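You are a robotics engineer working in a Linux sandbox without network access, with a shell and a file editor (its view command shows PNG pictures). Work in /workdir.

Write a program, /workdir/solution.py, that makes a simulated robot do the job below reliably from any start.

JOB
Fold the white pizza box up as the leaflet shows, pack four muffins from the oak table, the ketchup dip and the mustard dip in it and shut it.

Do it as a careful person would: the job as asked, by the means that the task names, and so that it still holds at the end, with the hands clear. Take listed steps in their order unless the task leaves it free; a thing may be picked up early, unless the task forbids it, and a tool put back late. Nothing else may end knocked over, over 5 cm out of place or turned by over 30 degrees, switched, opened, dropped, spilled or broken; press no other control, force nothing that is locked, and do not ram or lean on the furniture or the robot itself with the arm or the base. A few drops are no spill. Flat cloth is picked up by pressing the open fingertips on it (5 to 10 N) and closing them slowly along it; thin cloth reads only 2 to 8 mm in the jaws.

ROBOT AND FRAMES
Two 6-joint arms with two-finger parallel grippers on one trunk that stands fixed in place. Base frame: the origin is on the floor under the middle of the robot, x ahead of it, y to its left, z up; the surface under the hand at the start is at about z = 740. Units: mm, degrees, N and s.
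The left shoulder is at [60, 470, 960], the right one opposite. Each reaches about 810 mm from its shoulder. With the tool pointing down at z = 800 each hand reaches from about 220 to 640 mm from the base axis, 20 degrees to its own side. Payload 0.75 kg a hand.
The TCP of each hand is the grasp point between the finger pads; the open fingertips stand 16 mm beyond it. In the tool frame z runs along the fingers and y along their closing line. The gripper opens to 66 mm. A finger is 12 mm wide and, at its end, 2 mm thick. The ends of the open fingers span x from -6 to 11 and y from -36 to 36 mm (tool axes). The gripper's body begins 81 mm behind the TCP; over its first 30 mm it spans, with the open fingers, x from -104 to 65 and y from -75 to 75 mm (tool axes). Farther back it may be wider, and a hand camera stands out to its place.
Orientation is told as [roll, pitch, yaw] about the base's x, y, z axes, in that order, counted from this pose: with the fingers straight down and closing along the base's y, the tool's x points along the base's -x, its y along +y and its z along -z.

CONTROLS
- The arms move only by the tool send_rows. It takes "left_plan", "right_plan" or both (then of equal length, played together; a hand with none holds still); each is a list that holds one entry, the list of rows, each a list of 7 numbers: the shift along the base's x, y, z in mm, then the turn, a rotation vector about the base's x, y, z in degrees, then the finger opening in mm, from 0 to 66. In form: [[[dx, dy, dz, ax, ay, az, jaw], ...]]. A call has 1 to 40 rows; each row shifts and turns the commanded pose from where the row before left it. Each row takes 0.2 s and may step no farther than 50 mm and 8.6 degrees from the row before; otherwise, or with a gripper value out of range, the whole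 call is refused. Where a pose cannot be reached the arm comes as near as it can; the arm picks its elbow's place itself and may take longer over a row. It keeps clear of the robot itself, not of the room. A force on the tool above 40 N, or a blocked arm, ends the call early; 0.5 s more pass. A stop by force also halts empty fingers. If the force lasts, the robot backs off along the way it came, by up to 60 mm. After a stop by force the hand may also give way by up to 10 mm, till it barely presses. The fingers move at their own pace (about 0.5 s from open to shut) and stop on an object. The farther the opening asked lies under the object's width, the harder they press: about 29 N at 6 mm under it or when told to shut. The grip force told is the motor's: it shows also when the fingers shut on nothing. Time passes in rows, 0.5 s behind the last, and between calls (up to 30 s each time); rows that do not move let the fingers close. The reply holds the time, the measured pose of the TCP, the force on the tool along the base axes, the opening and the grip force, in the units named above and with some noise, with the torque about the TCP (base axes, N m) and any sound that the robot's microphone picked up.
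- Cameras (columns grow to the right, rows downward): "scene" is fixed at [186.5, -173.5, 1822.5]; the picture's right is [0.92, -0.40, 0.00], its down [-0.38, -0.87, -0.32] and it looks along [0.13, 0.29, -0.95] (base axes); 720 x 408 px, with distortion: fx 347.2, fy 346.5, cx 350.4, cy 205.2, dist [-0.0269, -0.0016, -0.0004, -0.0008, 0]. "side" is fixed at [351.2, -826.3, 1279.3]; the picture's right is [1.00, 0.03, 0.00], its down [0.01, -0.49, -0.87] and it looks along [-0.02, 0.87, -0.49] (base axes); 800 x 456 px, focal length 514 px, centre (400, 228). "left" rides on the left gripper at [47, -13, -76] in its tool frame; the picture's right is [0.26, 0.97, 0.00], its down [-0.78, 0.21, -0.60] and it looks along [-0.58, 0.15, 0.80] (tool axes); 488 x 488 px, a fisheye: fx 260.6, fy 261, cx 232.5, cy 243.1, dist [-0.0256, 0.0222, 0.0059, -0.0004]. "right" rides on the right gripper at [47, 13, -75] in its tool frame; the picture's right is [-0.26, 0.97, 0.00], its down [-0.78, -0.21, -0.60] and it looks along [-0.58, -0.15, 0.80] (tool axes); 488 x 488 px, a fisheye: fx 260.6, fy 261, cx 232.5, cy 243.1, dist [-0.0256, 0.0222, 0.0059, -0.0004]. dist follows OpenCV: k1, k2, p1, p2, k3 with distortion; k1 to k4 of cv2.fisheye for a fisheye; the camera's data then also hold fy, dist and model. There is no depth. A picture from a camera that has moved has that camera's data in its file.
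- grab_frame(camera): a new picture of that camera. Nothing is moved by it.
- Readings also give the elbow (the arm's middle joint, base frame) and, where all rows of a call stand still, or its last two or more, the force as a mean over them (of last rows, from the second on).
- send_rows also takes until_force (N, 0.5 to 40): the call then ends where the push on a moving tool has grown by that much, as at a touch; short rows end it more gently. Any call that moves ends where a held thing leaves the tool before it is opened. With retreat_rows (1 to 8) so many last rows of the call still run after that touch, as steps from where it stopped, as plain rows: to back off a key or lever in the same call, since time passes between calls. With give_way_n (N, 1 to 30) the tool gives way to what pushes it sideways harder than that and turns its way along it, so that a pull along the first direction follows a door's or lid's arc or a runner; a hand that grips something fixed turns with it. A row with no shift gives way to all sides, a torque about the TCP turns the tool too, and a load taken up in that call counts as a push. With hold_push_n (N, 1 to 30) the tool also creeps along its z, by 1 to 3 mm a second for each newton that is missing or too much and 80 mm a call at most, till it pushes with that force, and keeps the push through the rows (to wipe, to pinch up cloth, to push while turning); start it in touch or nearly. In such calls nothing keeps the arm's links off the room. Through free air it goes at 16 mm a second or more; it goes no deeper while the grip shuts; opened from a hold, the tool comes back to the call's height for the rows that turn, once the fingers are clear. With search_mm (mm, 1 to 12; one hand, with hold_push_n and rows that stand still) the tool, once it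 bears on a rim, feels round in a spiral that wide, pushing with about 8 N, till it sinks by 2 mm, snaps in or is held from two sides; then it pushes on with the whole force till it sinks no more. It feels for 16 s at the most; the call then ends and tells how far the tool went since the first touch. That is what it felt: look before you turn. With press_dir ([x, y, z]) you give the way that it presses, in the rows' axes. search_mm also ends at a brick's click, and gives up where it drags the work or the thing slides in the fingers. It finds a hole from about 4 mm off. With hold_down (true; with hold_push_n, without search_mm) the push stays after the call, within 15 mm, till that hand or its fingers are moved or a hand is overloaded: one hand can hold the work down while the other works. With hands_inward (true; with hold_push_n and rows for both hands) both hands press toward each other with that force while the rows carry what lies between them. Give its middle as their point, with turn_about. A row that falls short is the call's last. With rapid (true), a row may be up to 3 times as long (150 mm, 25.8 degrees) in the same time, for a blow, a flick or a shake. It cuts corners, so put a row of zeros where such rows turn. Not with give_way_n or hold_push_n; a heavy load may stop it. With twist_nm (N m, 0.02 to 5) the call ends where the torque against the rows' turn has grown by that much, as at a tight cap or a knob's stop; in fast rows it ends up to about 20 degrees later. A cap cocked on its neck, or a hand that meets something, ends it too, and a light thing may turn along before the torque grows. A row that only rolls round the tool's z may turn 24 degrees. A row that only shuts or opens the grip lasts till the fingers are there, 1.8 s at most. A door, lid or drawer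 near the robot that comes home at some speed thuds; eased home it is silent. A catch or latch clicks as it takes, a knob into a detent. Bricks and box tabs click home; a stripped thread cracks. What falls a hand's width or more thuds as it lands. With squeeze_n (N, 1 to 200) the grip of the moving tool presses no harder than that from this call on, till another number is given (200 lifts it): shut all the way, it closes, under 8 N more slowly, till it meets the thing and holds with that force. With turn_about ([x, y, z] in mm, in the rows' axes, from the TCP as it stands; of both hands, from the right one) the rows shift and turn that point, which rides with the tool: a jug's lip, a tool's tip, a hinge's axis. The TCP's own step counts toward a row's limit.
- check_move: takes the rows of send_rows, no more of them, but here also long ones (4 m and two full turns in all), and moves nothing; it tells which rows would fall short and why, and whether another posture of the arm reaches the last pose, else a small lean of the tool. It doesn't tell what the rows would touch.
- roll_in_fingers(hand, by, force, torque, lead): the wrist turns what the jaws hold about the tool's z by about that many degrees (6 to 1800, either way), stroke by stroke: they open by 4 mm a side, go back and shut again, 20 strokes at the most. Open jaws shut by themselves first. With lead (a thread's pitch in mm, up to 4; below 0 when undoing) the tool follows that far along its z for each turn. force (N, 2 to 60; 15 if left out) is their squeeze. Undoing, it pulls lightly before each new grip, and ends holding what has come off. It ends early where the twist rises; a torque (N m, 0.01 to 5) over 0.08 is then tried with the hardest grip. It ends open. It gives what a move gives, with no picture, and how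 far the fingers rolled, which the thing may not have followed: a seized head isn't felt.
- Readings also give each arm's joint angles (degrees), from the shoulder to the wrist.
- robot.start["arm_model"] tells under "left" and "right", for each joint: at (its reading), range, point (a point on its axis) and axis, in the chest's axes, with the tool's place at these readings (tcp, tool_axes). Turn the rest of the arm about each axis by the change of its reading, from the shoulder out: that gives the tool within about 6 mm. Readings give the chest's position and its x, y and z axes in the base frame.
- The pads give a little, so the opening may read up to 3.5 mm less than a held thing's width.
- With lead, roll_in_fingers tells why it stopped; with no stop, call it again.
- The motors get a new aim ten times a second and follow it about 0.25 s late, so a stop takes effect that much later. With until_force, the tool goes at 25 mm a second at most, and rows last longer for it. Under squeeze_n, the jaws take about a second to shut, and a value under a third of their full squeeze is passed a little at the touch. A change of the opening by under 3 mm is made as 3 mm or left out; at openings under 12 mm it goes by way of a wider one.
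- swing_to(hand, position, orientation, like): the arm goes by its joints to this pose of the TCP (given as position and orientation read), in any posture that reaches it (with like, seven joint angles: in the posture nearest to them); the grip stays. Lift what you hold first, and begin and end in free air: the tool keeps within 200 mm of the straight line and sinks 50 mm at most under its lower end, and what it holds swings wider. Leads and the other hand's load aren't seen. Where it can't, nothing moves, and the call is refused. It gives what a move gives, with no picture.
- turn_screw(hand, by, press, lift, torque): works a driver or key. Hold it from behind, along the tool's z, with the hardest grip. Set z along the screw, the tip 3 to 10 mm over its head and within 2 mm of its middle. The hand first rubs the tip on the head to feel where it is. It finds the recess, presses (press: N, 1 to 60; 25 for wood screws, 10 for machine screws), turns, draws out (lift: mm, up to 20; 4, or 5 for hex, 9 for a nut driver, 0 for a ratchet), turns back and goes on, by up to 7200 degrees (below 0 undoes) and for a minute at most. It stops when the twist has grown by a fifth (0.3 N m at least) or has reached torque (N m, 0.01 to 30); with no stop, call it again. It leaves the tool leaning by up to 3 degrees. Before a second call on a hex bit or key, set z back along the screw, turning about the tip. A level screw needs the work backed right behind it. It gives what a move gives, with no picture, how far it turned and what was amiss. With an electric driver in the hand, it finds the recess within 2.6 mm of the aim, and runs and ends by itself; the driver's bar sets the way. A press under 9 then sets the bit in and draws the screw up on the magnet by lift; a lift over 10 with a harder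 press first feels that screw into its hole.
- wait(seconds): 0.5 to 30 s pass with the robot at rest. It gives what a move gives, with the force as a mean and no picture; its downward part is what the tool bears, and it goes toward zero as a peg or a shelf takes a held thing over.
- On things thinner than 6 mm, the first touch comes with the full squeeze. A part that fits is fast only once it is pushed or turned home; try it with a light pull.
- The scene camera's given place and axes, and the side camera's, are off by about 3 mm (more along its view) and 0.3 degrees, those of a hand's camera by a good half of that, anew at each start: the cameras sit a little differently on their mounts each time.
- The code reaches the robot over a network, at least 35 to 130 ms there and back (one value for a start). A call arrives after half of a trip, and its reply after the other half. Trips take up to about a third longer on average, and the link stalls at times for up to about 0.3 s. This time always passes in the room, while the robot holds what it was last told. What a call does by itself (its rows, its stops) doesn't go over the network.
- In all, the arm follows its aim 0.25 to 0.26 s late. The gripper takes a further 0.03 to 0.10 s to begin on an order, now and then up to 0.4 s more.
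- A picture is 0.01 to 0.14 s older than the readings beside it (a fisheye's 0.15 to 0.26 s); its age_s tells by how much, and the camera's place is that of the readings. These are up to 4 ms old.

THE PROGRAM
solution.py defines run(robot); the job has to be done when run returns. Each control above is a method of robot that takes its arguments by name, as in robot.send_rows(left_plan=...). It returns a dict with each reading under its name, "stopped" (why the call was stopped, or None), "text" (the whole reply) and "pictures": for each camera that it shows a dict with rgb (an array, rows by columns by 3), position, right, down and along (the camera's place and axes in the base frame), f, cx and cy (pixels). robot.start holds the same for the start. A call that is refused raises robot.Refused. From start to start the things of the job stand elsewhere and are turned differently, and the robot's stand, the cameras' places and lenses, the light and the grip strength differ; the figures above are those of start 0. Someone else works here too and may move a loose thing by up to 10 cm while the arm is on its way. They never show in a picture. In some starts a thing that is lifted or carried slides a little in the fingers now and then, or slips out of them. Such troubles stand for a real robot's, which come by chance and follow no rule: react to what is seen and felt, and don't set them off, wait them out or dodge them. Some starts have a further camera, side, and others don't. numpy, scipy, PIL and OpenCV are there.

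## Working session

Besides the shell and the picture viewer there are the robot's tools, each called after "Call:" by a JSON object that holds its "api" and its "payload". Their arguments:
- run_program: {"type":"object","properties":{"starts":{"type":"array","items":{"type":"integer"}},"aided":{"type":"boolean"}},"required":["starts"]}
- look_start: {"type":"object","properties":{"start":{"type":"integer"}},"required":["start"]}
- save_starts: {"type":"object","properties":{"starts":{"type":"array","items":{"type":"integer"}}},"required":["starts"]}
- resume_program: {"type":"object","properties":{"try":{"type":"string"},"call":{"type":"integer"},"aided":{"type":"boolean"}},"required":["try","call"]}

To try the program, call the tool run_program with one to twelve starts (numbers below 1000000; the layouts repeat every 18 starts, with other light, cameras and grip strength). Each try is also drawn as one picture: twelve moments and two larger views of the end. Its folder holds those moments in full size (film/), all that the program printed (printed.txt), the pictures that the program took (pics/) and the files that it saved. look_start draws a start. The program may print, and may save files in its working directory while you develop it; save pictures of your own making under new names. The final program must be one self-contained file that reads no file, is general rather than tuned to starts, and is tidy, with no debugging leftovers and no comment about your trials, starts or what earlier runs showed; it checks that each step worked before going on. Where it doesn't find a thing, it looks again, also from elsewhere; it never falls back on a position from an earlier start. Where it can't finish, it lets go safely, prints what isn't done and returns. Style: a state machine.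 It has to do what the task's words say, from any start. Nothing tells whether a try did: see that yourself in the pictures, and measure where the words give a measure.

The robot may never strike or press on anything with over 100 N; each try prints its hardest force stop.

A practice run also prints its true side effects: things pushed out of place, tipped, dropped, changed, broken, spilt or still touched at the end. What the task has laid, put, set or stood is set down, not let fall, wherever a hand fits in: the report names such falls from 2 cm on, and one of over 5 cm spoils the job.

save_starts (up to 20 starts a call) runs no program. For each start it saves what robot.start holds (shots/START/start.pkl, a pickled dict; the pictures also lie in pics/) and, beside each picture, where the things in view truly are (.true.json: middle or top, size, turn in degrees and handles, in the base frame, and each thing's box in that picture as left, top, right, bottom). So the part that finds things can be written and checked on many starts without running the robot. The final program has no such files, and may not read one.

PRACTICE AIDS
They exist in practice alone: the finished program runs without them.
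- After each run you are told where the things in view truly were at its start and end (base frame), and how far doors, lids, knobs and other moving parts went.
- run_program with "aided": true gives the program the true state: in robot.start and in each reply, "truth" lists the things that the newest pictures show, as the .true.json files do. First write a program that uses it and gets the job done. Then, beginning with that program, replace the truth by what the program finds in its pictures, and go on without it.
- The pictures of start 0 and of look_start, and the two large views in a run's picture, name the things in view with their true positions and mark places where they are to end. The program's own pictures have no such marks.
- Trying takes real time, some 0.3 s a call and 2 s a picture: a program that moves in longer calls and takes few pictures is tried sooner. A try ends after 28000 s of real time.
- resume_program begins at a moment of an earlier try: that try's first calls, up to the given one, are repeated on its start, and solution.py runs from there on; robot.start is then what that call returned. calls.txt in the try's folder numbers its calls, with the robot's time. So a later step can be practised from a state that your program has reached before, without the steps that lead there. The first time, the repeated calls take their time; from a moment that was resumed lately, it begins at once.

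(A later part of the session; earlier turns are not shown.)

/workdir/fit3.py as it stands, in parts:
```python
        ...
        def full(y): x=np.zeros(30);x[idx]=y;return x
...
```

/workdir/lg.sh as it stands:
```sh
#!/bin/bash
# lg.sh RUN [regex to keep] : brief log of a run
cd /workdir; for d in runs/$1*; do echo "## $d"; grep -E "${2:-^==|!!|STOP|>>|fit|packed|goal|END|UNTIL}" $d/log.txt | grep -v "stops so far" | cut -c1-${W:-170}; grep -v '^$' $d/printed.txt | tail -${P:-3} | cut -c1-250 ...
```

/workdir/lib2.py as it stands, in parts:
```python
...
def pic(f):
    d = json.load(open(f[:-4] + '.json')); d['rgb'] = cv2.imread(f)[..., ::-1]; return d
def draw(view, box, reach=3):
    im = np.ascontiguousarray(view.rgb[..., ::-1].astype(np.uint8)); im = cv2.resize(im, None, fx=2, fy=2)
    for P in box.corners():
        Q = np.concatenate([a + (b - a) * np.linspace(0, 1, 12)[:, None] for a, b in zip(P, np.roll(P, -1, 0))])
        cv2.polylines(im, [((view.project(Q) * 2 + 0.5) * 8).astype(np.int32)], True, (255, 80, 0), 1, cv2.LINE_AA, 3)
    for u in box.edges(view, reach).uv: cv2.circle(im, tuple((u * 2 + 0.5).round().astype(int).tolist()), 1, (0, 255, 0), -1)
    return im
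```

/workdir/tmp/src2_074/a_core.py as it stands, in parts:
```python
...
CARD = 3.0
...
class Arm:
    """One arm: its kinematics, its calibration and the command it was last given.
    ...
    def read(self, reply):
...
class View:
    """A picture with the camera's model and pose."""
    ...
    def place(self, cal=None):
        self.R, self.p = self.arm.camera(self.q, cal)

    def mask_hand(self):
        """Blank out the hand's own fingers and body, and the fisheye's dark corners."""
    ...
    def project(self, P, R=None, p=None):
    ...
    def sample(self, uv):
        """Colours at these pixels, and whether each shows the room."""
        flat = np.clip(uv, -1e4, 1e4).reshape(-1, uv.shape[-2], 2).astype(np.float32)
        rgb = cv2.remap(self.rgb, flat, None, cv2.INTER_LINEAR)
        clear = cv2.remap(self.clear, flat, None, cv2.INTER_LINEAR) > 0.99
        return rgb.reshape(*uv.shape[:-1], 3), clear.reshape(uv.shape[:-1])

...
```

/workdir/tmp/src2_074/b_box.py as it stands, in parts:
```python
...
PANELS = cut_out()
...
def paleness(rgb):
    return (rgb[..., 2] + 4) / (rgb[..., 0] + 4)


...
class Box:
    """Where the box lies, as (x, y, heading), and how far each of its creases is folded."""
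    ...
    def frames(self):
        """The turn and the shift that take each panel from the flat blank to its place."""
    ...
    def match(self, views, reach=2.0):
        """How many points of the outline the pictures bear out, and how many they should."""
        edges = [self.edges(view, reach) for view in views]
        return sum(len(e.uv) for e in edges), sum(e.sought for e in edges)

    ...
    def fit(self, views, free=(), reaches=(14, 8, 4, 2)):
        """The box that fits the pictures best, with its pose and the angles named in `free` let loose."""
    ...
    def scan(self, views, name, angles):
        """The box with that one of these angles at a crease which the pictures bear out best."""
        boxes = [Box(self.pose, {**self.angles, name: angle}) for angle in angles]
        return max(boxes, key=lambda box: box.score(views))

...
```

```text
truly, at the start (base frame, mm): white pizza box middle [457.0, 71.0, 741.0], turned -180.0 degrees; muffin middle [312.0, 313.0, 756.0], turned -53.0 degrees; white pizza box inside top [457.0, 69.0, 743.0], turned -180.0 degrees; muffin middle [704.0, 323.0, 756.0], turned 96.0 degrees; muffin middle [404.0, 383.0, 756.0], turned -13.0 degrees; muffin middle [494.0, 354.0, 756.0], turned 61.0 degrees; ketchup dip middle [364.0, -384.0, 755.0], turned 158.0 degrees; mustard dip middle [603.0, -382.0, 755.0], turned 103.0 degrees; white pizza box inner wall middle [456.0, 259.0, 741.0], turned to -0.0 degrees (shut 90.0, open 0.0); white pizza box right back ear middle [338.0, -52.0, 741.0], turned to 0.0 degrees (shut 90.0, open 0.0); white pizza box wall top middle [456.0, 228.0, 741.0], turned to -0.0 degrees (shut 90.0, open 0.0); white pizza box front wall middle [457.0, 196.0, 741.0], turned to -0.0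 degrees (shut 90.0, open 0.0); white pizza box right lid wing middle [349.0, -179.0, 741.0], turned to 0.0 degrees (shut 90.0, open 0.0); white pizza box right front ear middle [337.0, 193.0, 741.0], turned to -0.0 degrees (shut 90.0, open 0.0); white pizza box back wall middle [458.0, -54.0, 741.0], turned to -0.0 degrees (shut 90.0, open 0.0); white pizza box lid middle [458.0, -174.0, 741.0], turned to 0.0 degrees (shut 90.0, open 0.0)
truly, at the end (base frame, mm): white pizza box middle [379.0, 24.0, 741.0], turned -176.0 degrees; muffin middle [430.0, 64.0, 759.0], turned 113.0 degrees; white pizza box inside top [379.0, 23.0, 743.0], turned -176.0 degrees; muffin middle [377.0, 61.0, 759.0], turned 81.0 degrees; muffin middle [328.0, -11.0, 759.0], turned 6.0 degrees; muffin middle [323.0, 55.0, 759.0], turned -17.0 degrees; ketchup dip middle [381.0, -8.0, 758.0], turned 146.0 degrees; mustard dip middle [435.0, -5.0, 758.0], turned 93.0 degrees; spindle middle [525.0, -830.0, 824.0], turned -90.0 degrees; spindle holder middle [525.0, -830.0, 754.0], turned -90.0 degrees
truly, parts that move: white pizza box inner wall turns from 90 (shut) to 0 (open) degrees: -0 at the start, -0 to 109.9 on the way, 91.3 at the end; white pizza box right back ear turns from 90 (shut) to 0 (open) degrees: 0 at the start, -27.9 to 149.3 on the way, 89.5 at the end; white pizza box wall top turns from 90 (shut) to 0 (open) degrees: -0 at the start, -0 to 96.7 on the way, 88 at the end; white pizza box front wall turns from 90 (shut) to 0 (open) degrees: -0 at the start, -0.1 to 90.4 on the way, 89.5 at the end; white pizza box right lid wing turns from 90 (shut) to 0 (open) degrees: 0 at the start, 0 to 147.4 on the way, 88.2 at the end; white pizza box right front ear turns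 from 90 (shut) to 0 (open) degrees: -0 at the start, -13.3 to 149 on the way, 89.6 at the end; white pizza box back wall turns from 90 (shut) to 0 (open) degrees: -0 at the start, -1.6 to 90.4 on the way, 87.8 at the end; white pizza box lid turns from 90 (shut) to 0 (open) degrees: 0 at the start, -3.8 to 93.6 on the way, 93.6 at the end
The box is folded, packed and shut.

start 108: the program ran to its end; ended at 1126 s after 547 calls; force stops 0; side effects: none; picture: runs/075_start108/film.png
truly, at the start (base frame, mm): white pizza box middle [354.0, 143.0, 741.0], turned 165.0 degrees; muffin middle [364.0, 443.0, 756.0], turned 12.0 degrees; white pizza box inside top [353.0, 141.0, 743.0], turned 165.0 degrees; muffin middle [558.0, 417.0, 756.0], turned 88.0 degrees; muffin middle [282.0, 470.0, 756.0], turned -60.0 degrees; muffin middle [441.0, 409.0, 756.0], turned 64.0 degrees; ketchup dip middle [370.0, -350.0, 755.0], turned 75.0 degrees; mustard dip middle [498.0, -168.0, 755.0], turned -37.0 degrees; white pizza box back wall middle [321.0, 22.0, 741.0], turned to -0.0 degrees (shut 90.0, open 0.0); white pizza box right back ear middle [206.0, 56.0, 741.0], turned to 0.0 degrees (shut 90.0, open 0.0); white pizza box inner wall middle [404.0, 324.0, 741.0], turned to -0.0 degrees (shut 90.0, open 0.0); white pizza box lid middle [289.0, -94.0, 741.0], turned to 0.0 degrees (shut 90.0, open 0.0); white pizza box wall top middle [395.0, 294.0, 741.0], turned to -0.0 degrees (shut 90.0, open 0.0); white pizza box right lid wing middle [183.0, -69.0, 741.0], turned to 0.0 degrees (shut 90.0, open 0.0); white pizza box front wall middle [387.0, 263.0, 741.0], turned to -0.0 degrees (shut 90.0, open 0.0); white pizza box left back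 ear middle [437.0, -7.0, 741.0], turned to 0.0 degrees (shut 90.0, open 0.0)
truly, at the end (base frame, mm): white pizza box middle [378.0, 23.0, 741.0], turned -177.0 degrees; muffin middle [430.0, 59.0, 759.0], turned 98.0 degrees; white pizza box inside top [378.0, 21.0, 743.0], turned -177.0 degrees; muffin middle [377.0, 58.0, 759.0], turned 77.0 degrees; muffin middle [326.0, -12.0, 759.0], turned 21.0 degrees; muffin middle [322.0, 53.0, 759.0], turned -56.0 degrees; ketchup dip middle [379.0, -13.0, 758.0], turned 57.0 degrees; mustard dip middle [434.0, -7.0, 758.0], turned -56.0 degrees; white pizza box wall top middle [372.0, 116.0, 798.0], turned to 91.3 degrees (shut 90.0, open 0.0); white pizza box front wall middle [372.0, 119.0, 770.0], turned to 89.5 degrees (shut 90.0, open 0.0); white pizza box inner wall middle [372.0, 112.0, 770.0], turned to 88.0 degrees (shut 90.0, open 0.0); white pizza box lid flap middle [373.0, 108.0, 771.0], turned to 86.5 degrees (shut 90.0, open 0.0); white pizza box left front ear middle [434.0, 119.0, 770.0], turned to 89.6 degrees (shut 90.0, open 0.0); white pizza box right front ear middle [310.0, 112.0, 770.0], turned to 89.6 degrees (shut 90.0, open 0.0); white pizza box lid middle [378.0, 15.0, 797.0], turned to 93.3 degrees (shut 90.0, open 0.0); white pizza box left side middle [469.0, 28.0, 770.0], turned to 89.5 degrees (shut 90.0, open 0.0)
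truly, parts that move: white pizza box back wall turns from 90 (shut) to 0 (open) degrees: -0 at the start, -1.9 to 90.4 on the way, 87.8 at the end; white pizza box right back ear turns from 90 (shut) to 0 (open) degrees: 0 at the start, -26.5 to 148.8 on the way, 89.5 at the end; white pizza box inner wall turns from 90 (shut) to 0 (open) degrees: -0 at the start, -0 to 109.6 on the way, 88 at the end; white pizza box lid turns from 90 (shut) to 0 (open) degrees: 0 at the start, -4.1 to 93.3 on the way, 93.3 at the end; white pizza box wall top turns from 90 (shut) to 0 (open) degrees: -0 at the start, -0 to 97.3 on the way, 91.3 at the end; white pizza box right lid wing turns from 90 (shut) to 0 (open) degrees: 0 at the start, 0 to 147.2 on the way, 88.2 at the end; white pizza box front wall turns from 90 (shut) to 0 (open) degrees: -0 at the start, -0.1 to 90.4 on the way, 89.5 at the end; white pizza box left back ear turns from 90 (shut) to 0 (open) degrees: 0 at the start, -13.6 to 149.2 on the way, 89.5 at the end
Could not shut the lid: the box is not as it should be. Not done: shut the lid.

start 109: the program ran to its end; ended at 960 s after 430 calls; force stops 0; side effects: none; picture: runs/075_start109/film.png
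truly, at the start (base frame, mm): white pizza box middle [326.0, -14.0, 741.0], turned 169.0 degrees; muffin middle [348.0, 310.0, 756.0], turned 7.0 degrees; white pizza box inside top [326.0, -15.0, 743.0], turned 169.0 degrees; muffin middle [493.0, 322.0, 756.0], turned 79.0 degrees; muffin middle [260.0, 289.0, 756.0], turned -43.0 degrees; muffin middle [420.0, 300.0, 756.0], turned 77.0 degrees; ketchup dip middle [595.0, -409.0, 755.0], turned -39.0 degrees; mustard dip middle [434.0, -567.0, 755.0], turned 48.0 degrees; white pizza box inner wall middle [363.0, 171.0, 741.0], turned to -0.0 degrees (shut 90.0, open 0.0); white pizza box wall top middle [357.0, 140.0, 741.0], turned to -0.0 degrees (shut 90.0, open 0.0); white pizza box front wall middle [351.0, 109.0, 741.0], turned to -0.0 degrees (shut 90.0, open 0.0); white pizza box back wall middle [302.0, -137.0, 741.0], turned to -0.0 degrees (shut 90.0, open 0.0); white pizza box left back ear middle [420.0, -158.0, 741.0], turned to 0.0 degrees (shut 90.0, open 0.0); white pizza box right front ear middle [233.0, 130.0, 741.0], turned to -0.0 degrees (shut 90.0, open 0.0); white pizza box left front ear middle [468.0, 83.0, 741.0], turned to -0.0 degrees (shut 90.0, open 0.0); white pizza box lid middle [278.0, -254.0, 741.0], turned to 0.0 degrees (shut 90.0, open 0.0)
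truly, at the end (base frame, mm): white pizza box middle [385.0, 23.0, 741.0], turned -177.0 degrees; muffin middle [439.0, 60.0, 759.0], turned 103.0 degrees; white pizza box inside top [385.0, 21.0, 743.0], turned -177.0 degrees; muffin middle [382.0, 57.0, 759.0], turned 105.0 degrees; muffin middle [335.0, -13.0, 759.0], turned 40.0 degrees; muffin middle [330.0, 53.0, 759.0], turned 4.0 degrees; ketchup dip middle [440.0, -9.0, 758.0], turned -42.0 degrees; mustard dip middle [385.0, -14.0, 758.0], turned 66.0 degrees
truly, parts that move: white pizza box inner wall turns from 90 (shut) to 0 (open) degrees: -0 at the start, -0 to 109.7 on the way, 86.2 at the end; white pizza box wall top turns from 90 (shut) to 0 (open) degrees: -0 at the start, -0 to 97.2 on the way, 93 at the end; white pizza box front wall turns from 90 (shut) to 0 (open) degrees: -0 at the start, -0.1 to 90.4 on the way, 89.5 at the end; white pizza box back wall turns from 90 (shut) to 0 (open) degrees: -0 at the start, -2.9 to 90.5 on the way, 87.8 at the end; white pizza box left back ear turns from 90 (shut) to 0 (open) degrees: 0 at the start, -13.3 to 149.8 on the way, 89.5 at the end; white pizza box right front ear turns from 90 (shut) to 0 (open) degrees: -0 at the start, -14.1 to 148.7 on the way, 89.6 at the end; white pizza box left front ear turns from 90 (shut) to 0 (open) degrees: -0 at the start, -28.3 to 148.3 on the way, 89.6 at the end; white pizza box lid turns from 90 (shut) to 0 (open) degrees: 0 at the start, -3.1 to 93.5 on the way, 93.5 at the end
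The box is folded, packed and shut.

start 110: the program ran to its end; ended at 1153 s after 553 calls; force stops 0; side effects: none; picture: runs/075_start110/film.png
truly, at the start (base frame, mm): white pizza box middle [343.0, 114.0, 741.0], turned -145.0 degrees; muffin middle [529.0, 298.0, 756.0], turned 81.0 degrees; white pizza box inside top [344.0, 113.0, 743.0], turned -145.0 degrees; muffin middle [357.0, 425.0, 756.0], turned 19.0 degrees; muffin middle [276.0, 454.0, 756.0], turned -16.0 degrees; muffin middle [530.0, 465.0, 756.0], turned 105.0 degrees; ketchup dip middle [343.0, -387.0, 755.0], turned -171.0 degrees; mustard dip middle [521.0, -446.0, 755.0], turned -43.0 degrees; white pizza box right back ear middle [314.0, -55.0, 741.0], turned to 0.0 degrees (shut 90.0, open 0.0); white pizza box back wall middle [414.0, 11.0, 741.0], turned to -0.0 degrees (shut 90.0, open 0.0); white pizza box right side middle [244.0, 46.0, 741.0], turned to 0.0 degrees (shut 90.0, open 0.0); white pizza box right lid wing middle [395.0, -153.0, 741.0], turned to 0.0 degrees (shut 90.0, open 0.0); white pizza box lid middle [483.0, -87.0, 741.0], turned to 0.0 degrees (shut 90.0, open 0.0); white pizza box left back ear middle [511.0, 82.0, 741.0], turned to 0.0 degrees (shut 90.0, open 0.0); white pizza box left side middle [441.0, 183.0, 741.0], turned to 0.0 degrees (shut 90.0, open 0.0); white pizza box left lid wing middle [575.0, -28.0, 741.0], turned to 0.0 degrees (shut 90.0, open 0.0)
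truly, at the end (base frame, mm): white pizza box middle [383.0, 20.0, 741.0], turned -177.0 degrees; muffin middle [436.0, 58.0, 759.0], turned 104.0 degrees; white pizza box inside top [383.0, 18.0, 743.0], turned -177.0 degrees; muffin middle [382.0, 56.0, 759.0], turned 109.0 degrees; muffin middle [331.0, -13.0, 759.0], turned 32.0 degrees; muffin middle [327.0, 53.0, 759.0], turned -9.0 degrees; ketchup dip middle [385.0, -13.0, 758.0], turned 174.0 degrees; mustard dip middle [439.0, -8.0, 758.0], turned -42.0 degrees; white pizza box wall top middle [378.0, 113.0, 799.0], turned to 89.2 degrees (shut 90.0, open 0.0); white pizza box front wall middle [378.0, 116.0, 770.0], turned to 89.5 degrees (shut 90.0, open 0.0); white pizza box inner wall middle [378.0, 109.0, 770.0], turned to 90.0 degrees (shut 90.0, open 0.0); white pizza box lid flap middle [378.0, 105.0, 770.0], turned to 86.4 degrees (shut 90.0, open 0.0); white pizza box left front ear middle [440.0, 116.0, 770.0], turned to 89.6 degrees (shut 90.0, open 0.0); white pizza box lid middle [383.0, 13.0, 796.0], turned to 93.4 degrees (shut 90.0, open 0.0); white pizza box right side middle [292.0, 15.0, 770.0], turned to 89.7 degrees (shut 90.0, open 0.0); white pizza box right lid wing middle [296.0, 11.0, 774.0], turned to 88.2 degrees (shut 90.0, open 0.0)
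truly, parts that move: white pizza box right back ear turns from 90 (shut) to 0 (open) degrees: 0 at the start, -27.9 to 149.4 on the way, 89.5 at the end; white pizza box back wall turns from 90 (shut) to 0 (open) degrees: -0 at the start, -2.7 to 90.4 on the way, 87.8 at the end; white pizza box right side turns from 90 (shut) to 0 (open) degrees: 0 at the start, 0 to 146.6 on the way, 89.7 at the end; white pizza box right lid wing turns from 90 (shut) to 0 (open) degrees: 0 at the start, 0 to 146 on the way, 88.2 at the end; white pizza box lid turns from 90 (shut) to 0 (open) degrees: 0 at the start, -5.2 to 93.4 on the way, 93.4 at the end; white pizza box left back ear turns from 90 (shut) to 0 (open) degrees: 0 at the start, -16.7 to 150.3 on the way, 89.5 at the end; white pizza box left side turns from 90 (shut) to 0 (open) degrees: 0 at the start, 0 to 148.5 on the way, 89.6 at the end; white pizza box left lid wing turns from 90 (shut) to 0 (open) degrees: 0 at the start, 0 to 145.9 on the way, 88.2 at the end
Could not shut the lid: the box is not as it should be. Not done: shut the lid.

start 111: the program ran to its end; ended at 996 s after 475 calls; force stops 0; side effects: none; picture: runs/075_start111/film.png
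truly, at the start (base frame, mm): white pizza box middle [397.0, -93.0, 741.0], turned 168.0 degrees; muffin middle [253.0, 158.0, 756.0], turned -21.0 degrees; white pizza box inside top [397.0, -94.0, 743.0], turned 168.0 degrees; muffin middle [251.0, 236.0, 756.0], turned -14.0 degrees; muffin middle [428.0, 232.0, 756.0], turned 82.0 degrees; muffin middle [563.0, 242.0, 756.0], turned 133.0 degrees; ketchup dip middle [576.0, -496.0, 755.0], turned 85.0 degrees; mustard dip middle [487.0, -502.0, 755.0], turned -18.0 degrees; white pizza box right front ear middle [305.0, 52.0, 741.0], turned to -0.0 degrees (shut 90.0, open 0.0); white pizza box inner wall middle [436.0, 92.0, 741.0], turned to -0.0 degrees (shut 90.0, open 0.0); white pizza box wall top middle [429.0, 61.0, 741.0], turned to -0.0 degrees (shut 90.0, open 0.0); white pizza box front wall middle [423.0, 30.0, 741.0], turned to -0.0 degrees (shut 90.0, open 0.0); white pizza box back wall middle [372.0, -215.0, 741.0], turned to -0.0 degrees (shut 90.0, open 0.0); white pizza box right back ear middle [255.0, -189.0, 741.0], turned to 0.0 degrees (shut 90.0, open 0.0); white pizza box lid middle [348.0, -333.0, 741.0], turned to 0.0 degrees (shut 90.0, open 0.0); white pizza box left back ear middle [490.0, -237.0, 741.0], turned to 0.0 degrees (shut 90.0, open 0.0)
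truly, at the end (base frame, mm): white pizza box middle [385.0, 23.0, 741.0], turned -177.0 degrees; muffin middle [329.0, 54.0, 759.0], turned -52.0 degrees; white pizza box inside top [386.0, 21.0, 743.0], turned -177.0 degrees; muffin middle [383.0, 58.0, 759.0], turned 119.0 degrees; muffin middle [439.0, 61.0, 759.0], turned 160.0 degrees; muffin middle [332.0, -11.0, 759.0], turned -19.0 degrees; ketchup dip middle [442.0, -9.0, 758.0], turned 90.0 degrees; mustard dip middle [388.0, -12.0, 758.0], turned -8.0 degrees
truly, parts that move: white pizza box right front ear turns from 90 (shut) to 0 (open) degrees: -0 at the start, -24.5 to 149.2 on the way, 89.6 at the end; white pizza box inner wall turns from 90 (shut) to 0 (open) degrees: -0 at the start, -0 to 109.3 on the way, 90.4 at the end; white pizza box wall top turns from 90 (shut) to 0 (open) degrees: -0 at the start, -0 to 96.9 on the way, 88.9 at the end; white pizza box front wall turns from 90 (shut) to 0 (open) degrees: -0 at the start, -0.1 to 90.4 on the way, 89.5 at the end; white pizza box back wall turns from 90 (shut) to 0 (open) degrees: -0 at the start, -2.1 to 90.4 on the way, 87.8 at the end; white pizza box right back ear turns from 90 (shut) to 0 (open) degrees: 0 at the start, -24.4 to 149.3 on the way, 89.5 at the end; white pizza box lid turns from 90 (shut) to 0 (open) degrees: 0 at the start, -3.1 to 93.4 on the way, 93.3 at the end; white pizza box left back ear turns from 90 (shut) to 0 (open) degrees: 0 at the start, -14.1 to 149.1 on the way, 89.5 at the end
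The box is folded, packed and shut.
```

```bash
cd /workdir; P=0 ./lg.sh 075 '!!|STOP' | cut -c1-150; for s in 108 110; do echo "#### $s"; sed -n '/== SHUT/,$p' runs/075_start$s/log.txt | grep -E '==|fit|!!' | cut -c1-170 | head -24; done; for d in runs/07[45]*; do grep -E 'fit.* lid ' $d/log.txt | tail -1 | cut -c1-120; done
```

```text
## runs/075_start100
## runs/075_start101
!! FAILED 153 the side slipped off the finger 
## runs/075_start102
## runs/075_start103
## runs/075_start104
## runs/075_start105
## runs/075_start106
!! FAILED 154 the side does not stay upright 
## runs/075_start107
## runs/075_start108
!! FAILED 461 the box is not as it should be 
!! FAILED 481 the box is not as it should be 
!! FAILED 501 the box is not as it should be 
!! FAILED 521 the box is not as it should be 
!! FAILED 541 the box is not as it should be 
## runs/075_start109
## runs/075_start110
!! FAILED 302 the mustard is gone from its place 
!! FAILED 467 the box is not as it should be 
!! FAILED 487 the box is not as it should be 
!! FAILED 507 the box is not as it should be 
!! FAILED 527 the box is not as it should be 
!! FAILED 547 the box is not as it should be 
## runs/075_start111
#### 108
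== SHUT call 428 t 941 
 fit 436 [379.1 20.8 3.3] d [3.1 -0.2 0.3] back 17.5/18.2 lid -0.8/-1.3 137/193 303/326 332/369
 fit 446 [379.4 20.9 3.5] d [3.4 -1.1 0.5] lid 66.1/65.9 99/130 157/244
 fit 451 [380.1 21 3.5] d [4.1 -1 0.5] lid 66.5/66.3 136/165 127/245
 fit 461 [380.5 21.5 3 ] d [2.5 -1.5 0 ] lid 92.2/93.3 137/217 88/185 124/237
!! FAILED 461 the box is not as it should be 
== RECOVER call 461 t 1004 
 fit 470 [394.2 27.2 4.3] d [16.2 4.2 1.3] 185/283
== SURVEY call 470 t 1017 
== SHUT call 473 t 1022 
 fit 481 [383.8 23.5 3.3] d [5.8 0.5 0.3] back 86.8/87.8 lid 89.2/93.3 96/186 69/254 81/261
!! FAILED 481 the box is not as it should be 
== RECOVER call 481 t 1032 
 fit 490 [394.2 27.1 4.3] d [16.2 4.1 1.3] 180/284
== SURVEY call 490 t 1045 
== SHUT call 493 t 1050 
 fit 501 [384 23.4 3.2] d [6 0.4 0.2] back 86.7/87.8 lid 88.9/93.3 91/187 80/252 76/264
!! FAILED 501 the box is not as it should be 
== RECOVER call 501 t 1061 
 fit 510 [394.2 27.2 4.2] d [16.2 4.2 1.2] 185/283
== SURVEY call 510 t 1074 
== SHUT call 513 t 1079 
 fit 521 [384.3 23.4 3.3] d [6.3 0.4 0.3] back 86.3/87.8 lid 89.0/93.3 89/188 65/251 71/263
!! FAILED 521 the box is not as it should be 
#### 110
== SHUT call 434 t 963 
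 fit 442 [382 23.6 3.2] d [-0 6.6 0.2] back 14.7/18.6 lid 4.0/-1.3 131/198 216/326 314/374
 fit 452 [382.1 23.9 3.4] d [0.1 4.9 0.4] lid 66.2/65.6 100/138 134/239
 fit 457 [382.3 23.8 3.9] d [-0.7 3.8 0.9] lid 66.0/65.6 137/165 104/241
 fit 467 [384.5 23.7 4.7] d [1.5 3.7 1.7] lid 90.7/93.4 155/227 113/231 80/235
!! FAILED 467 the box is not as it should be 
== RECOVER call 467 t 1028 
 fit 476 [374.2 26.7 5.5] d [-8.8 6.7 2.5] 152/282
== SURVEY call 476 t 1041 
== SHUT call 479 t 1046 
 fit 487 [375.8 24.7 5.8] d [-7.2 4.7 2.8] back 89.8/87.8 lid 80.9/93.4 73/189 39/258 155/285
!! FAILED 487 the box is not as it should be 
== RECOVER call 487 t 1057 
 fit 496 [374.2 26.6 5.4] d [-8.8 6.6 2.4] 149/282
== SURVEY call 496 t 1070 
== SHUT call 499 t 1075 
 fit 507 [380.3 24 2 ] d [-2.7 4 -1 ] back 90.0/87.8 lid 77.0/93.4 72/194 24/252 153/280
!! FAILED 507 the box is not as it should be 
== RECOVER call 507 t 1086 
 fit 516 [373.6 26.8 6 ] d [-9.4 6.8 3 ] 158/282
== SURVEY call 516 t 1099 
== SHUT call 519 t 1104 
 fit 527 [377.7 25 4 ] d [-5.3 5 1 ] back 90.5/87.8 lid 79.3/93.4 67/190 35/262 154/283
!! FAILED 527 the box is not as it should be 
 fit 428 [377.9 27 2.7] d [1.9 2 -0.3] lid 92.8/93.3 135/218 90/184 155/238
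 fit 473 [379.4 21.8 3.9] d [-3.6 -1.2 -0.1] lid 90.7/93.8 173/222 126/224 223/326
 fit 442 [380.5 24.9 3.9] d [-2.5 -1.1 -0.1] lid 96.3/93.4 150/215 80/184 207/279
 fit 450 [381.7 21.2 3.9] d [-0.3 1.2 -0.1] lid 90.6/93.3 175/225 114/233 165/234
 fit 478 [378.7 25.8 3.4] d [-1.3 0.8 0.4] lid 95.7/93.3 163/213 85/186 194/335
 fit 442 [379.9 33.9 4.1] d [-0.1 -0.1 0.1] lid 92.1/93.2 124/219 107/185 148/225
 fit 454 [380.6 26.9 2.9] d [-3.4 0.9 -0.1] lid 97.1/93.4 151/217 79/185 196/276
 fit 511 [375.8 26.6 3.7] d [-5.2 -1.4 -0.3] lid 90.8/93.3 160/219 115/210 145/239
 fit 444 [379.2 24.9 3.5] d [0.2 -0.1 0.5] lid 92.5/93.3 147/216 82/185 133/235
 fit 433 [381.9 21.3 4.2] d [-1.1 -0.7 1.2] lid 92.7/93.3 172/217 79/184 138/235
 fit 450 [378.2 18.8 3.5] d [-2.8 -0.2 0.5] lid 90.7/93.4 170/224 130/230 268/303
 fit 451 [382.8 20.1 4 ] d [2.8 -5.9 -0 ] lid 90.2/93.6 186/235 92/193 134/233
 fit 508 [379.6 25.8 2.1] d [-1.4 2.8 0.1] lid 93.2/93.3 171/215 78/185 149/237
 fit 450 [379.4 25.5 4.6] d [0.4 1.5 0.6] lid 93.4/93.6 159/215 82/186 211/233
 fit 541 [383.7 23.5 3.1] d [5.7 0.5 0.1] back 86.6/87.8 lid 89.9/93.3 101/188 75/251 78/258
 fit 428 [377.9 22.5 3.3] d [-7.1 -0.5 0.3] lid 92.5/93.5 169/217 95/187 140/231
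 fit 547 [379.9 23.6 2.3] d [-3.1 3.6 -0.7] back 90.2/87.8 lid 76.3/93.4 77/197 29/252 113/239
 fit 473 [378.4 25.5 3 ] d [-6.6 2.5 0 ] lid 88.4/93.3 178/235 63/199 275/354
```

```bash
cd /workdir && cat lib2.py; ls runs/075_start108/pics | tail -42 | head -14; ls *.py
```

```text
import pickle, sys, glob, os, json, time
exec(''.join(open(f).read() for f in sorted(glob.glob('/workdir/src2/[a-w]_*.py'))))
np.set_printoptions(precision=1, suppress=True, linewidth=200)
def pic(f):
    d = json.load(open(f[:-4] + '.json')); d['rgb'] = cv2.imread(f)[..., ::-1]; return d
def draw(view, box, reach=3):
    im = np.ascontiguousarray(view.rgb[..., ::-1].astype(np.uint8)); im = cv2.resize(im, None, fx=2, fy=2)
    for P in box.corners():
        Q = np.concatenate([a + (b - a) * np.linspace(0, 1, 12)[:, None] for a, b in zip(P, np.roll(P, -1, 0))])
        cv2.polylines(im, [((view.project(Q) * 2 + 0.5) * 8).astype(np.int32)], True, (255, 80, 0), 1, cv2.LINE_AA, 3)
    for u in box.edges(view, reach).uv: cv2.circle(im, tuple((u * 2 + 0.5).round().astype(int).tolist()), 1, (0, 255, 0), -1)
    return im
499_scene.json
499_scene.png
508_scene.json
508_scene.png
511_scene.json
511_scene.png
517_left.json
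517_left.png
518_right.json
518_right.png
519_scene.json
519_scene.png
528_scene.json
528_scene.png
base.py
clr.py
ed.py
exp.py
fit1.py
fit2.py
fit3.py
fit4.py
fit5.py
fit6.py
fit7.py
fit8.py
geo.py
kin.py
lib2.py
mock.py
mock2.py
mont.py
plan.py
smoke.py
solution.py
t.py
t_blank.py
```

```bash
cd /workdir && cat > vw.py <<'EOF'
"""Helpers: load a run's views with their calibrated poses.  views(run) -> list of (n, name, View, Box believed, true pose, true angles)"""
exec(open('/workdir/lib2.py').read())
def load(run, lo=0, hi=9999):
    d = glob.glob(f'/workdir/runs/{run}*')[0]; out = []
    seen = pickle.load(open(d + '/views.pkl', 'rb'))
    sts = sorted(glob.glob(d + '/st_*.pkl'), key=lambda f: int(f.split('_')[-1][:-4]))
    arms = {}
    for a in pickle.load(open(sts[-1], 'rb'))[2]:
        arm = Arm.__new__(Arm); arm.__dict__.update(a); arms[arm.name] = arm
    files = sorted(glob.glob(d + '/pics/*.png'), key=lambda f: int(os.path.basename(f).split('_')[0]))
    files = [f for f in files if not os.path.basename(f).startswith('000')]
    assert len(files) == len(seen), (len(files), len(seen))
    for f, (n, name, R, p, width, pose, angles, tbox, tangles, things) in zip(files, seen):
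        if not lo <= n <= hi: continue
        arm = arms.get(name)
        if arm: arm.width = width
        v = View(pic(f), None); v.arm = arm; v.R, v.p = R, p; v.file = f; v.n = n; v.name = name
        if arm: v.width = width; v.mask_hand()
        v.box = Box(pose, angles); v.tbox = tbox; v.tangles = tangles; v.things = things
        out.append(v)
    return out
def crop(v, box, size=420, reach=2):
    im = draw(v, box, reach); c = (v.project(box.place((0, 0, 30))[None])[0] * 2).astype(int)
    s = size if v.arm else size * 4 // 10
    im = cv2.copyMakeBorder(im, s, s, s, s, cv2.BORDER_CONSTANT)[max(c[1], 0):c[1] + 2 * s, max(c[0], 0):c[0] + 2 * s]
    return cv2.resize(im, (500, 500), interpolation=cv2.INTER_AREA if v.arm else cv2.INTER_CUBIC)
EOF
cat > tmp/t1.py <<'EOF'
exec(open('/workdir/vw.py').read())
rows = []
for run, n in (('075_start108', 461), ('075_start110', 467)):
    vs = load(run, n - 2, n); b = vs[0].box
    b = b.fit(vs).scan(vs, 'lid', np.arange(40, 96, 1.5)); b = b.fit(vs, ['lid'], (8, 4, 2)); print(b.pose, vs[0].tbox, b.angles['lid'], [b.match([v]) for v in vs])
    rows.append(np.hstack([crop(v, b, 300) for v in vs]))
cv2.imwrite('/workdir/tmp/v.png', np.vstack(rows))
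EOF
python3 tmp/t1.py
```

```text
[380.5  21.5   3. ] [378.  23.   3.   0.] 92.17566999887957 [(137, np.int64(217)), (88, np.int64(185)), (124, np.int64(237))]
[384.5  23.7   4.7] [383.  20.   3.   0.] 90.65135603601213 [(155, np.int64(227)), (113, np.int64(231)), (80, np.int64(235))]
```

View /workdir/tmp/v.png

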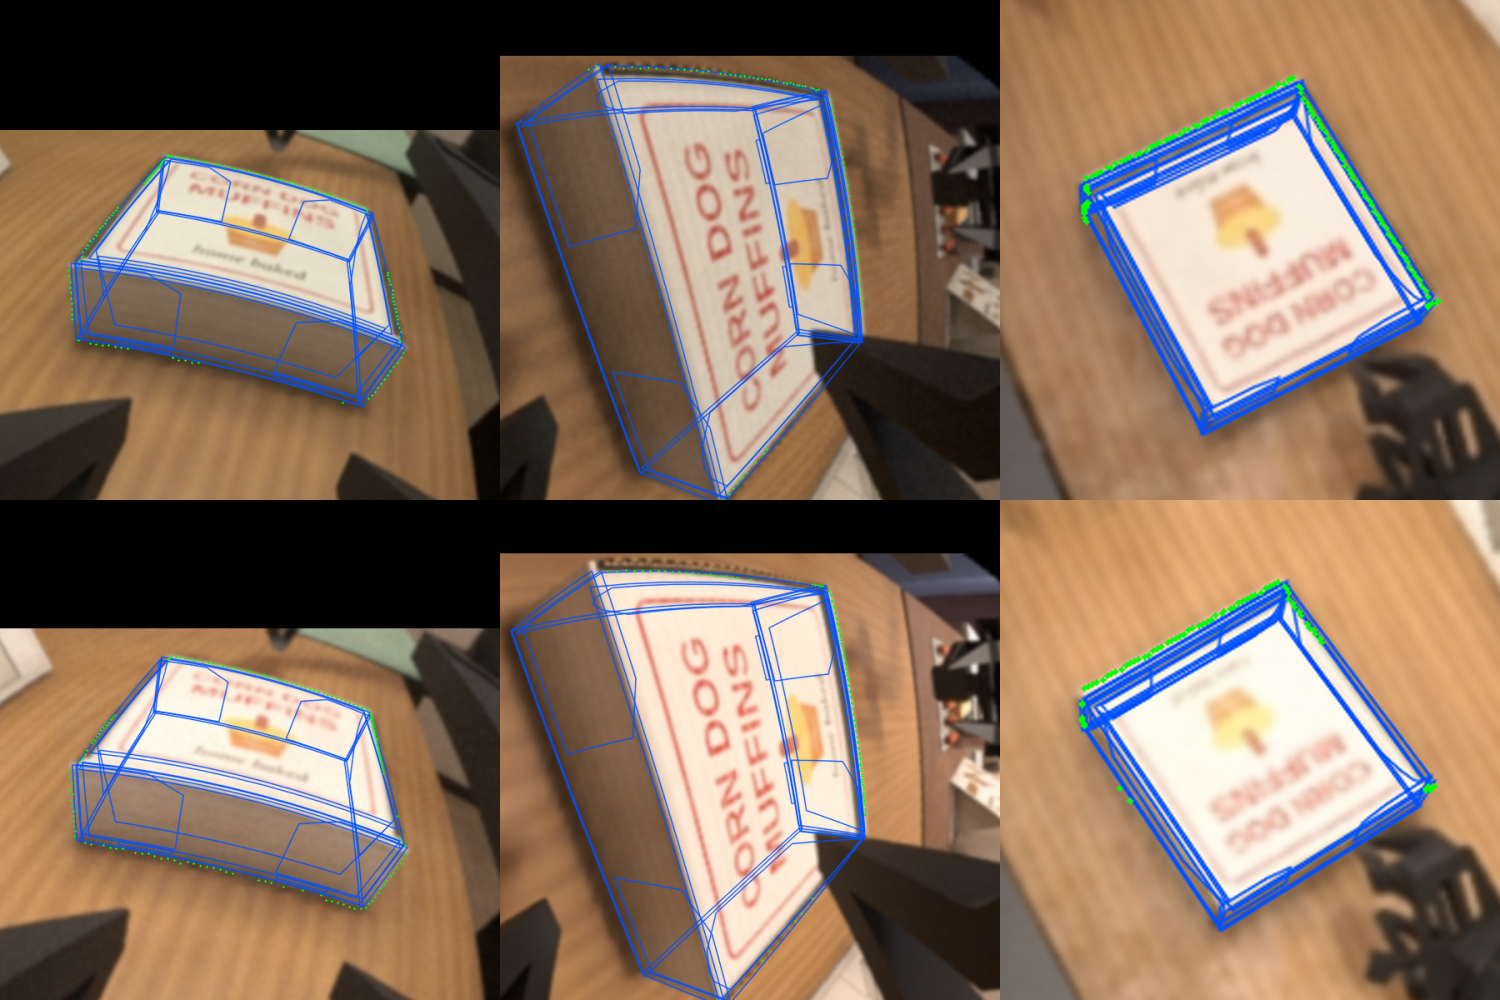

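```bash
cd /workdir && grep -E 'fit.*lid|!!' runs/070_start16/log.txt | tail -14 | cut -c1-150; cat > tmp/t2.py <<'EOF'
exec(open('/workdir/vw.py').read())
def likeness(box, views, angle):
    R, t = (part[list(PANELS).index("lid")] for part in Box(box.pose, {**box.angles, "lid": angle}).frames())
    P = np.dstack([*np.mgrid[-64:65:2, -310:-179:2], np.full((65, 66), -CARD)]) @ R.T + t
    (a, sa), (b, sb) = (view.sample(view.project(P)) for view in views)
    m = sa & sb
    if m.mean() < 0.4: return 0
    a, b = (cv2.GaussianBlur(paleness(x), (0, 0), 1.5) for x in (a, b))
    return np.corrcoef(a[m], b[m])[0, 1]
A = np.arange(60, 100, 0.5)
for d in sorted(glob.glob('/workdir/runs/07[0-5]_*')):
    log = open(d + '/log.txt').read()
    if '== SHUT' not in log: continue
    ns = [int(m.group(1)) for m in re.finditer(r'fit (\d+) \[.*?\] d \[.*?\] lid \S+ \S+ \S+ \S+\n', log)]
    for n in ns:
        try: vs = load(os.path.basename(d), n - 2, n)
        except AssertionError as e: print(d, e); continue
        b = vs[0].box; out = ''
        for pair in ((0, 1), (0, 2), (1, 2)):
            c = [likeness(b, [vs[k] for k in pair], a) for a in A]; out += '  %.1f (%.2f)' % (A[np.argmax(c)] + b.angles['back'], max(c))
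        print(os.path.basename(d), n, 'true %.1f flap %.0f' % (vs[2].tangles['lid'] + vs[2].tangles['back'], vs[2].tangles['flap']), out)
EOF
python3 tmp/t2.py
```

```text
!! FAILED 348 the ketchup is gone from its place 
 fit 473 [379.9 29.6 3.4] d [-2.1 0.6 0.4] lid 64.3/64.2 flap 61.6/62.5 102/147 228/245
 fit 485 [383.9 28.7 4.5] d [-3.1 0.7 0.5] lid 78.1/79.6 223/243 53/184 170/234
!! FAILED 485 the lid does not stay shut 
 fit 515 [384.7 29.5 4.8] d [-2.3 0.5 0.8] lid 72.7/75.1 flap 84.8/8.5 205/242 157/240
 fit 527 [390.3 16.6 4.9] d [-2.7 0.6 -0.1] lid 82.1/82.7 76/236 67/187 214/234
!! FAILED 527 the box is not as it should be 
 fit 554 [390.4 18.2 5.4] d [-2.6 1.2 0.4] lid 71.6/73.6 flap 86.7/-71.9 23/307 249/276
!! FAILED 554 the box is not as it should be 
 fit 581 [389.5 21.1 5.9] d [-2.5 1.1 0.9] lid 70.1/75.0 flap 86.0/-71.9 87/144 235/278
 fit 593 [394.1 9 6.1] d [-1.9 1 1.1] lid 68.4/70.4 121/177 55/177 224/239
!! FAILED 593 the lid does not stay shut 
 fit 620 [393.6 10.4 6.3] d [-2.4 1.4 0.3] lid 72.2/74.6 flap 86.4/-83.6 26/271 258/278
!! FAILED 620 the box is not as it should be 
070_start12 473 true 181.3 flap 86   181.0 (0.98)  181.0 (0.99)  181.5 (0.99)
070_start16 485 true 166.3 flap 8   166.0 (0.89)  166.0 (0.92)  166.0 (0.98)
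070_start16 527 true 169.7 flap -72   169.0 (0.12)  168.5 (0.24)  168.5 (0.98)
070_start16 593 true 155.8 flap -140   172.0 (0.30)  165.0 (0.18)  153.0 (0.94)
070_start9 521 true 181.3 flap 86   181.5 (0.99)  181.5 (0.99)  181.5 (0.99)
071_start11 495 true 181.4 flap 86   181.5 (0.97)  181.0 (0.99)  181.5 (0.99)
071_start13 456 true 181.2 flap 86   181.5 (0.98)  181.5 (0.99)  181.5 (1.00)
071_start15 449 true 181.1 flap 86   180.5 (0.97)  180.0 (0.98)  181.0 (0.99)
071_start8 572 true 181.1 flap 87   181.0 (0.99)  181.0 (0.99)  181.0 (1.00)
072_start0 507 true 181.3 flap 86   181.0 (0.99)  181.0 (0.99)  181.5 (0.99)
072_start1 469 true 181.6 flap 86   181.0 (0.97)  181.0 (0.98)  181.5 (0.99)
072_start2 442 true 181.2 flap 87   181.0 (0.98)  181.0 (0.99)  181.0 (0.99)
072_start3 489 true 181.2 flap 87   181.0 (0.97)  181.5 (0.98)  181.0 (0.99)
072_start6 448 true 181.1 flap 87   181.0 (0.98)  181.0 (0.99)  181.0 (0.98)
/workdir/runs/073_start5 (12, 11)
074_start40 428 true 181.2 flap 87   181.0 (0.97)  181.0 (0.99)  181.5 (0.98)
074_start43 473 true 181.7 flap 86   182.0 (0.98)  181.5 (0.99)  182.0 (0.99)
074_start46 442 true 181.2 flap 86   181.0 (0.96)  180.5 (0.99)  181.5 (0.97)
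074_start50 450 true 181.1 flap 86   181.0 (0.99)  181.0 (0.99)  181.0 (0.99)
074_start52 478 true 181.1 flap 86   181.5 (0.98)  181.5 (0.99)  181.5 (0.99)
074_start53 442 true 181.0 flap 87   181.5 (0.98)  181.0 (0.99)  182.0 (0.98)
075_start100 454 true 181.2 flap 86   181.5 (0.99)  181.0 (0.99)  181.5 (0.99)
075_start101 511 true 181.2 flap 86   181.0 (0.98)  181.0 (0.99)  181.5 (0.99)
075_start102 444 true 181.1 flap 87   181.0 (0.97)  181.0 (0.98)  181.5 (0.98)
075_start103 433 true 181.1 flap 86   181.5 (0.98)  181.0 (0.98)  181.5 (0.98)
075_start104 450 true 181.2 flap 86   181.0 (0.98)  180.5 (0.98)  181.5 (0.99)
075_start105 451 true 181.5 flap 86   181.0 (0.96)  180.5 (0.97)  181.0 (0.99)
075_start106 508 true 181.2 flap 87   181.5 (0.97)  181.5 (0.98)  181.5 (0.98)
075_start107 450 true 181.4 flap 86   181.5 (0.98)  181.0 (0.99)  181.5 (0.99)
075_start108 461 true 181.1 flap 86   181.0 (0.98)  181.0 (0.98)  181.5 (0.99)
075_start109 428 true 181.3 flap 86   181.5 (0.98)  181.0 (0.99)  181.5 (0.99)
075_start110 467 true 181.2 flap 86   181.0 (0.97)  181.0 (0.97)  182.0 (0.98)
075_start111 473 true 181.1 flap 86   181.5 (0.98)  181.0 (0.99)  181.5 (0.99)
```

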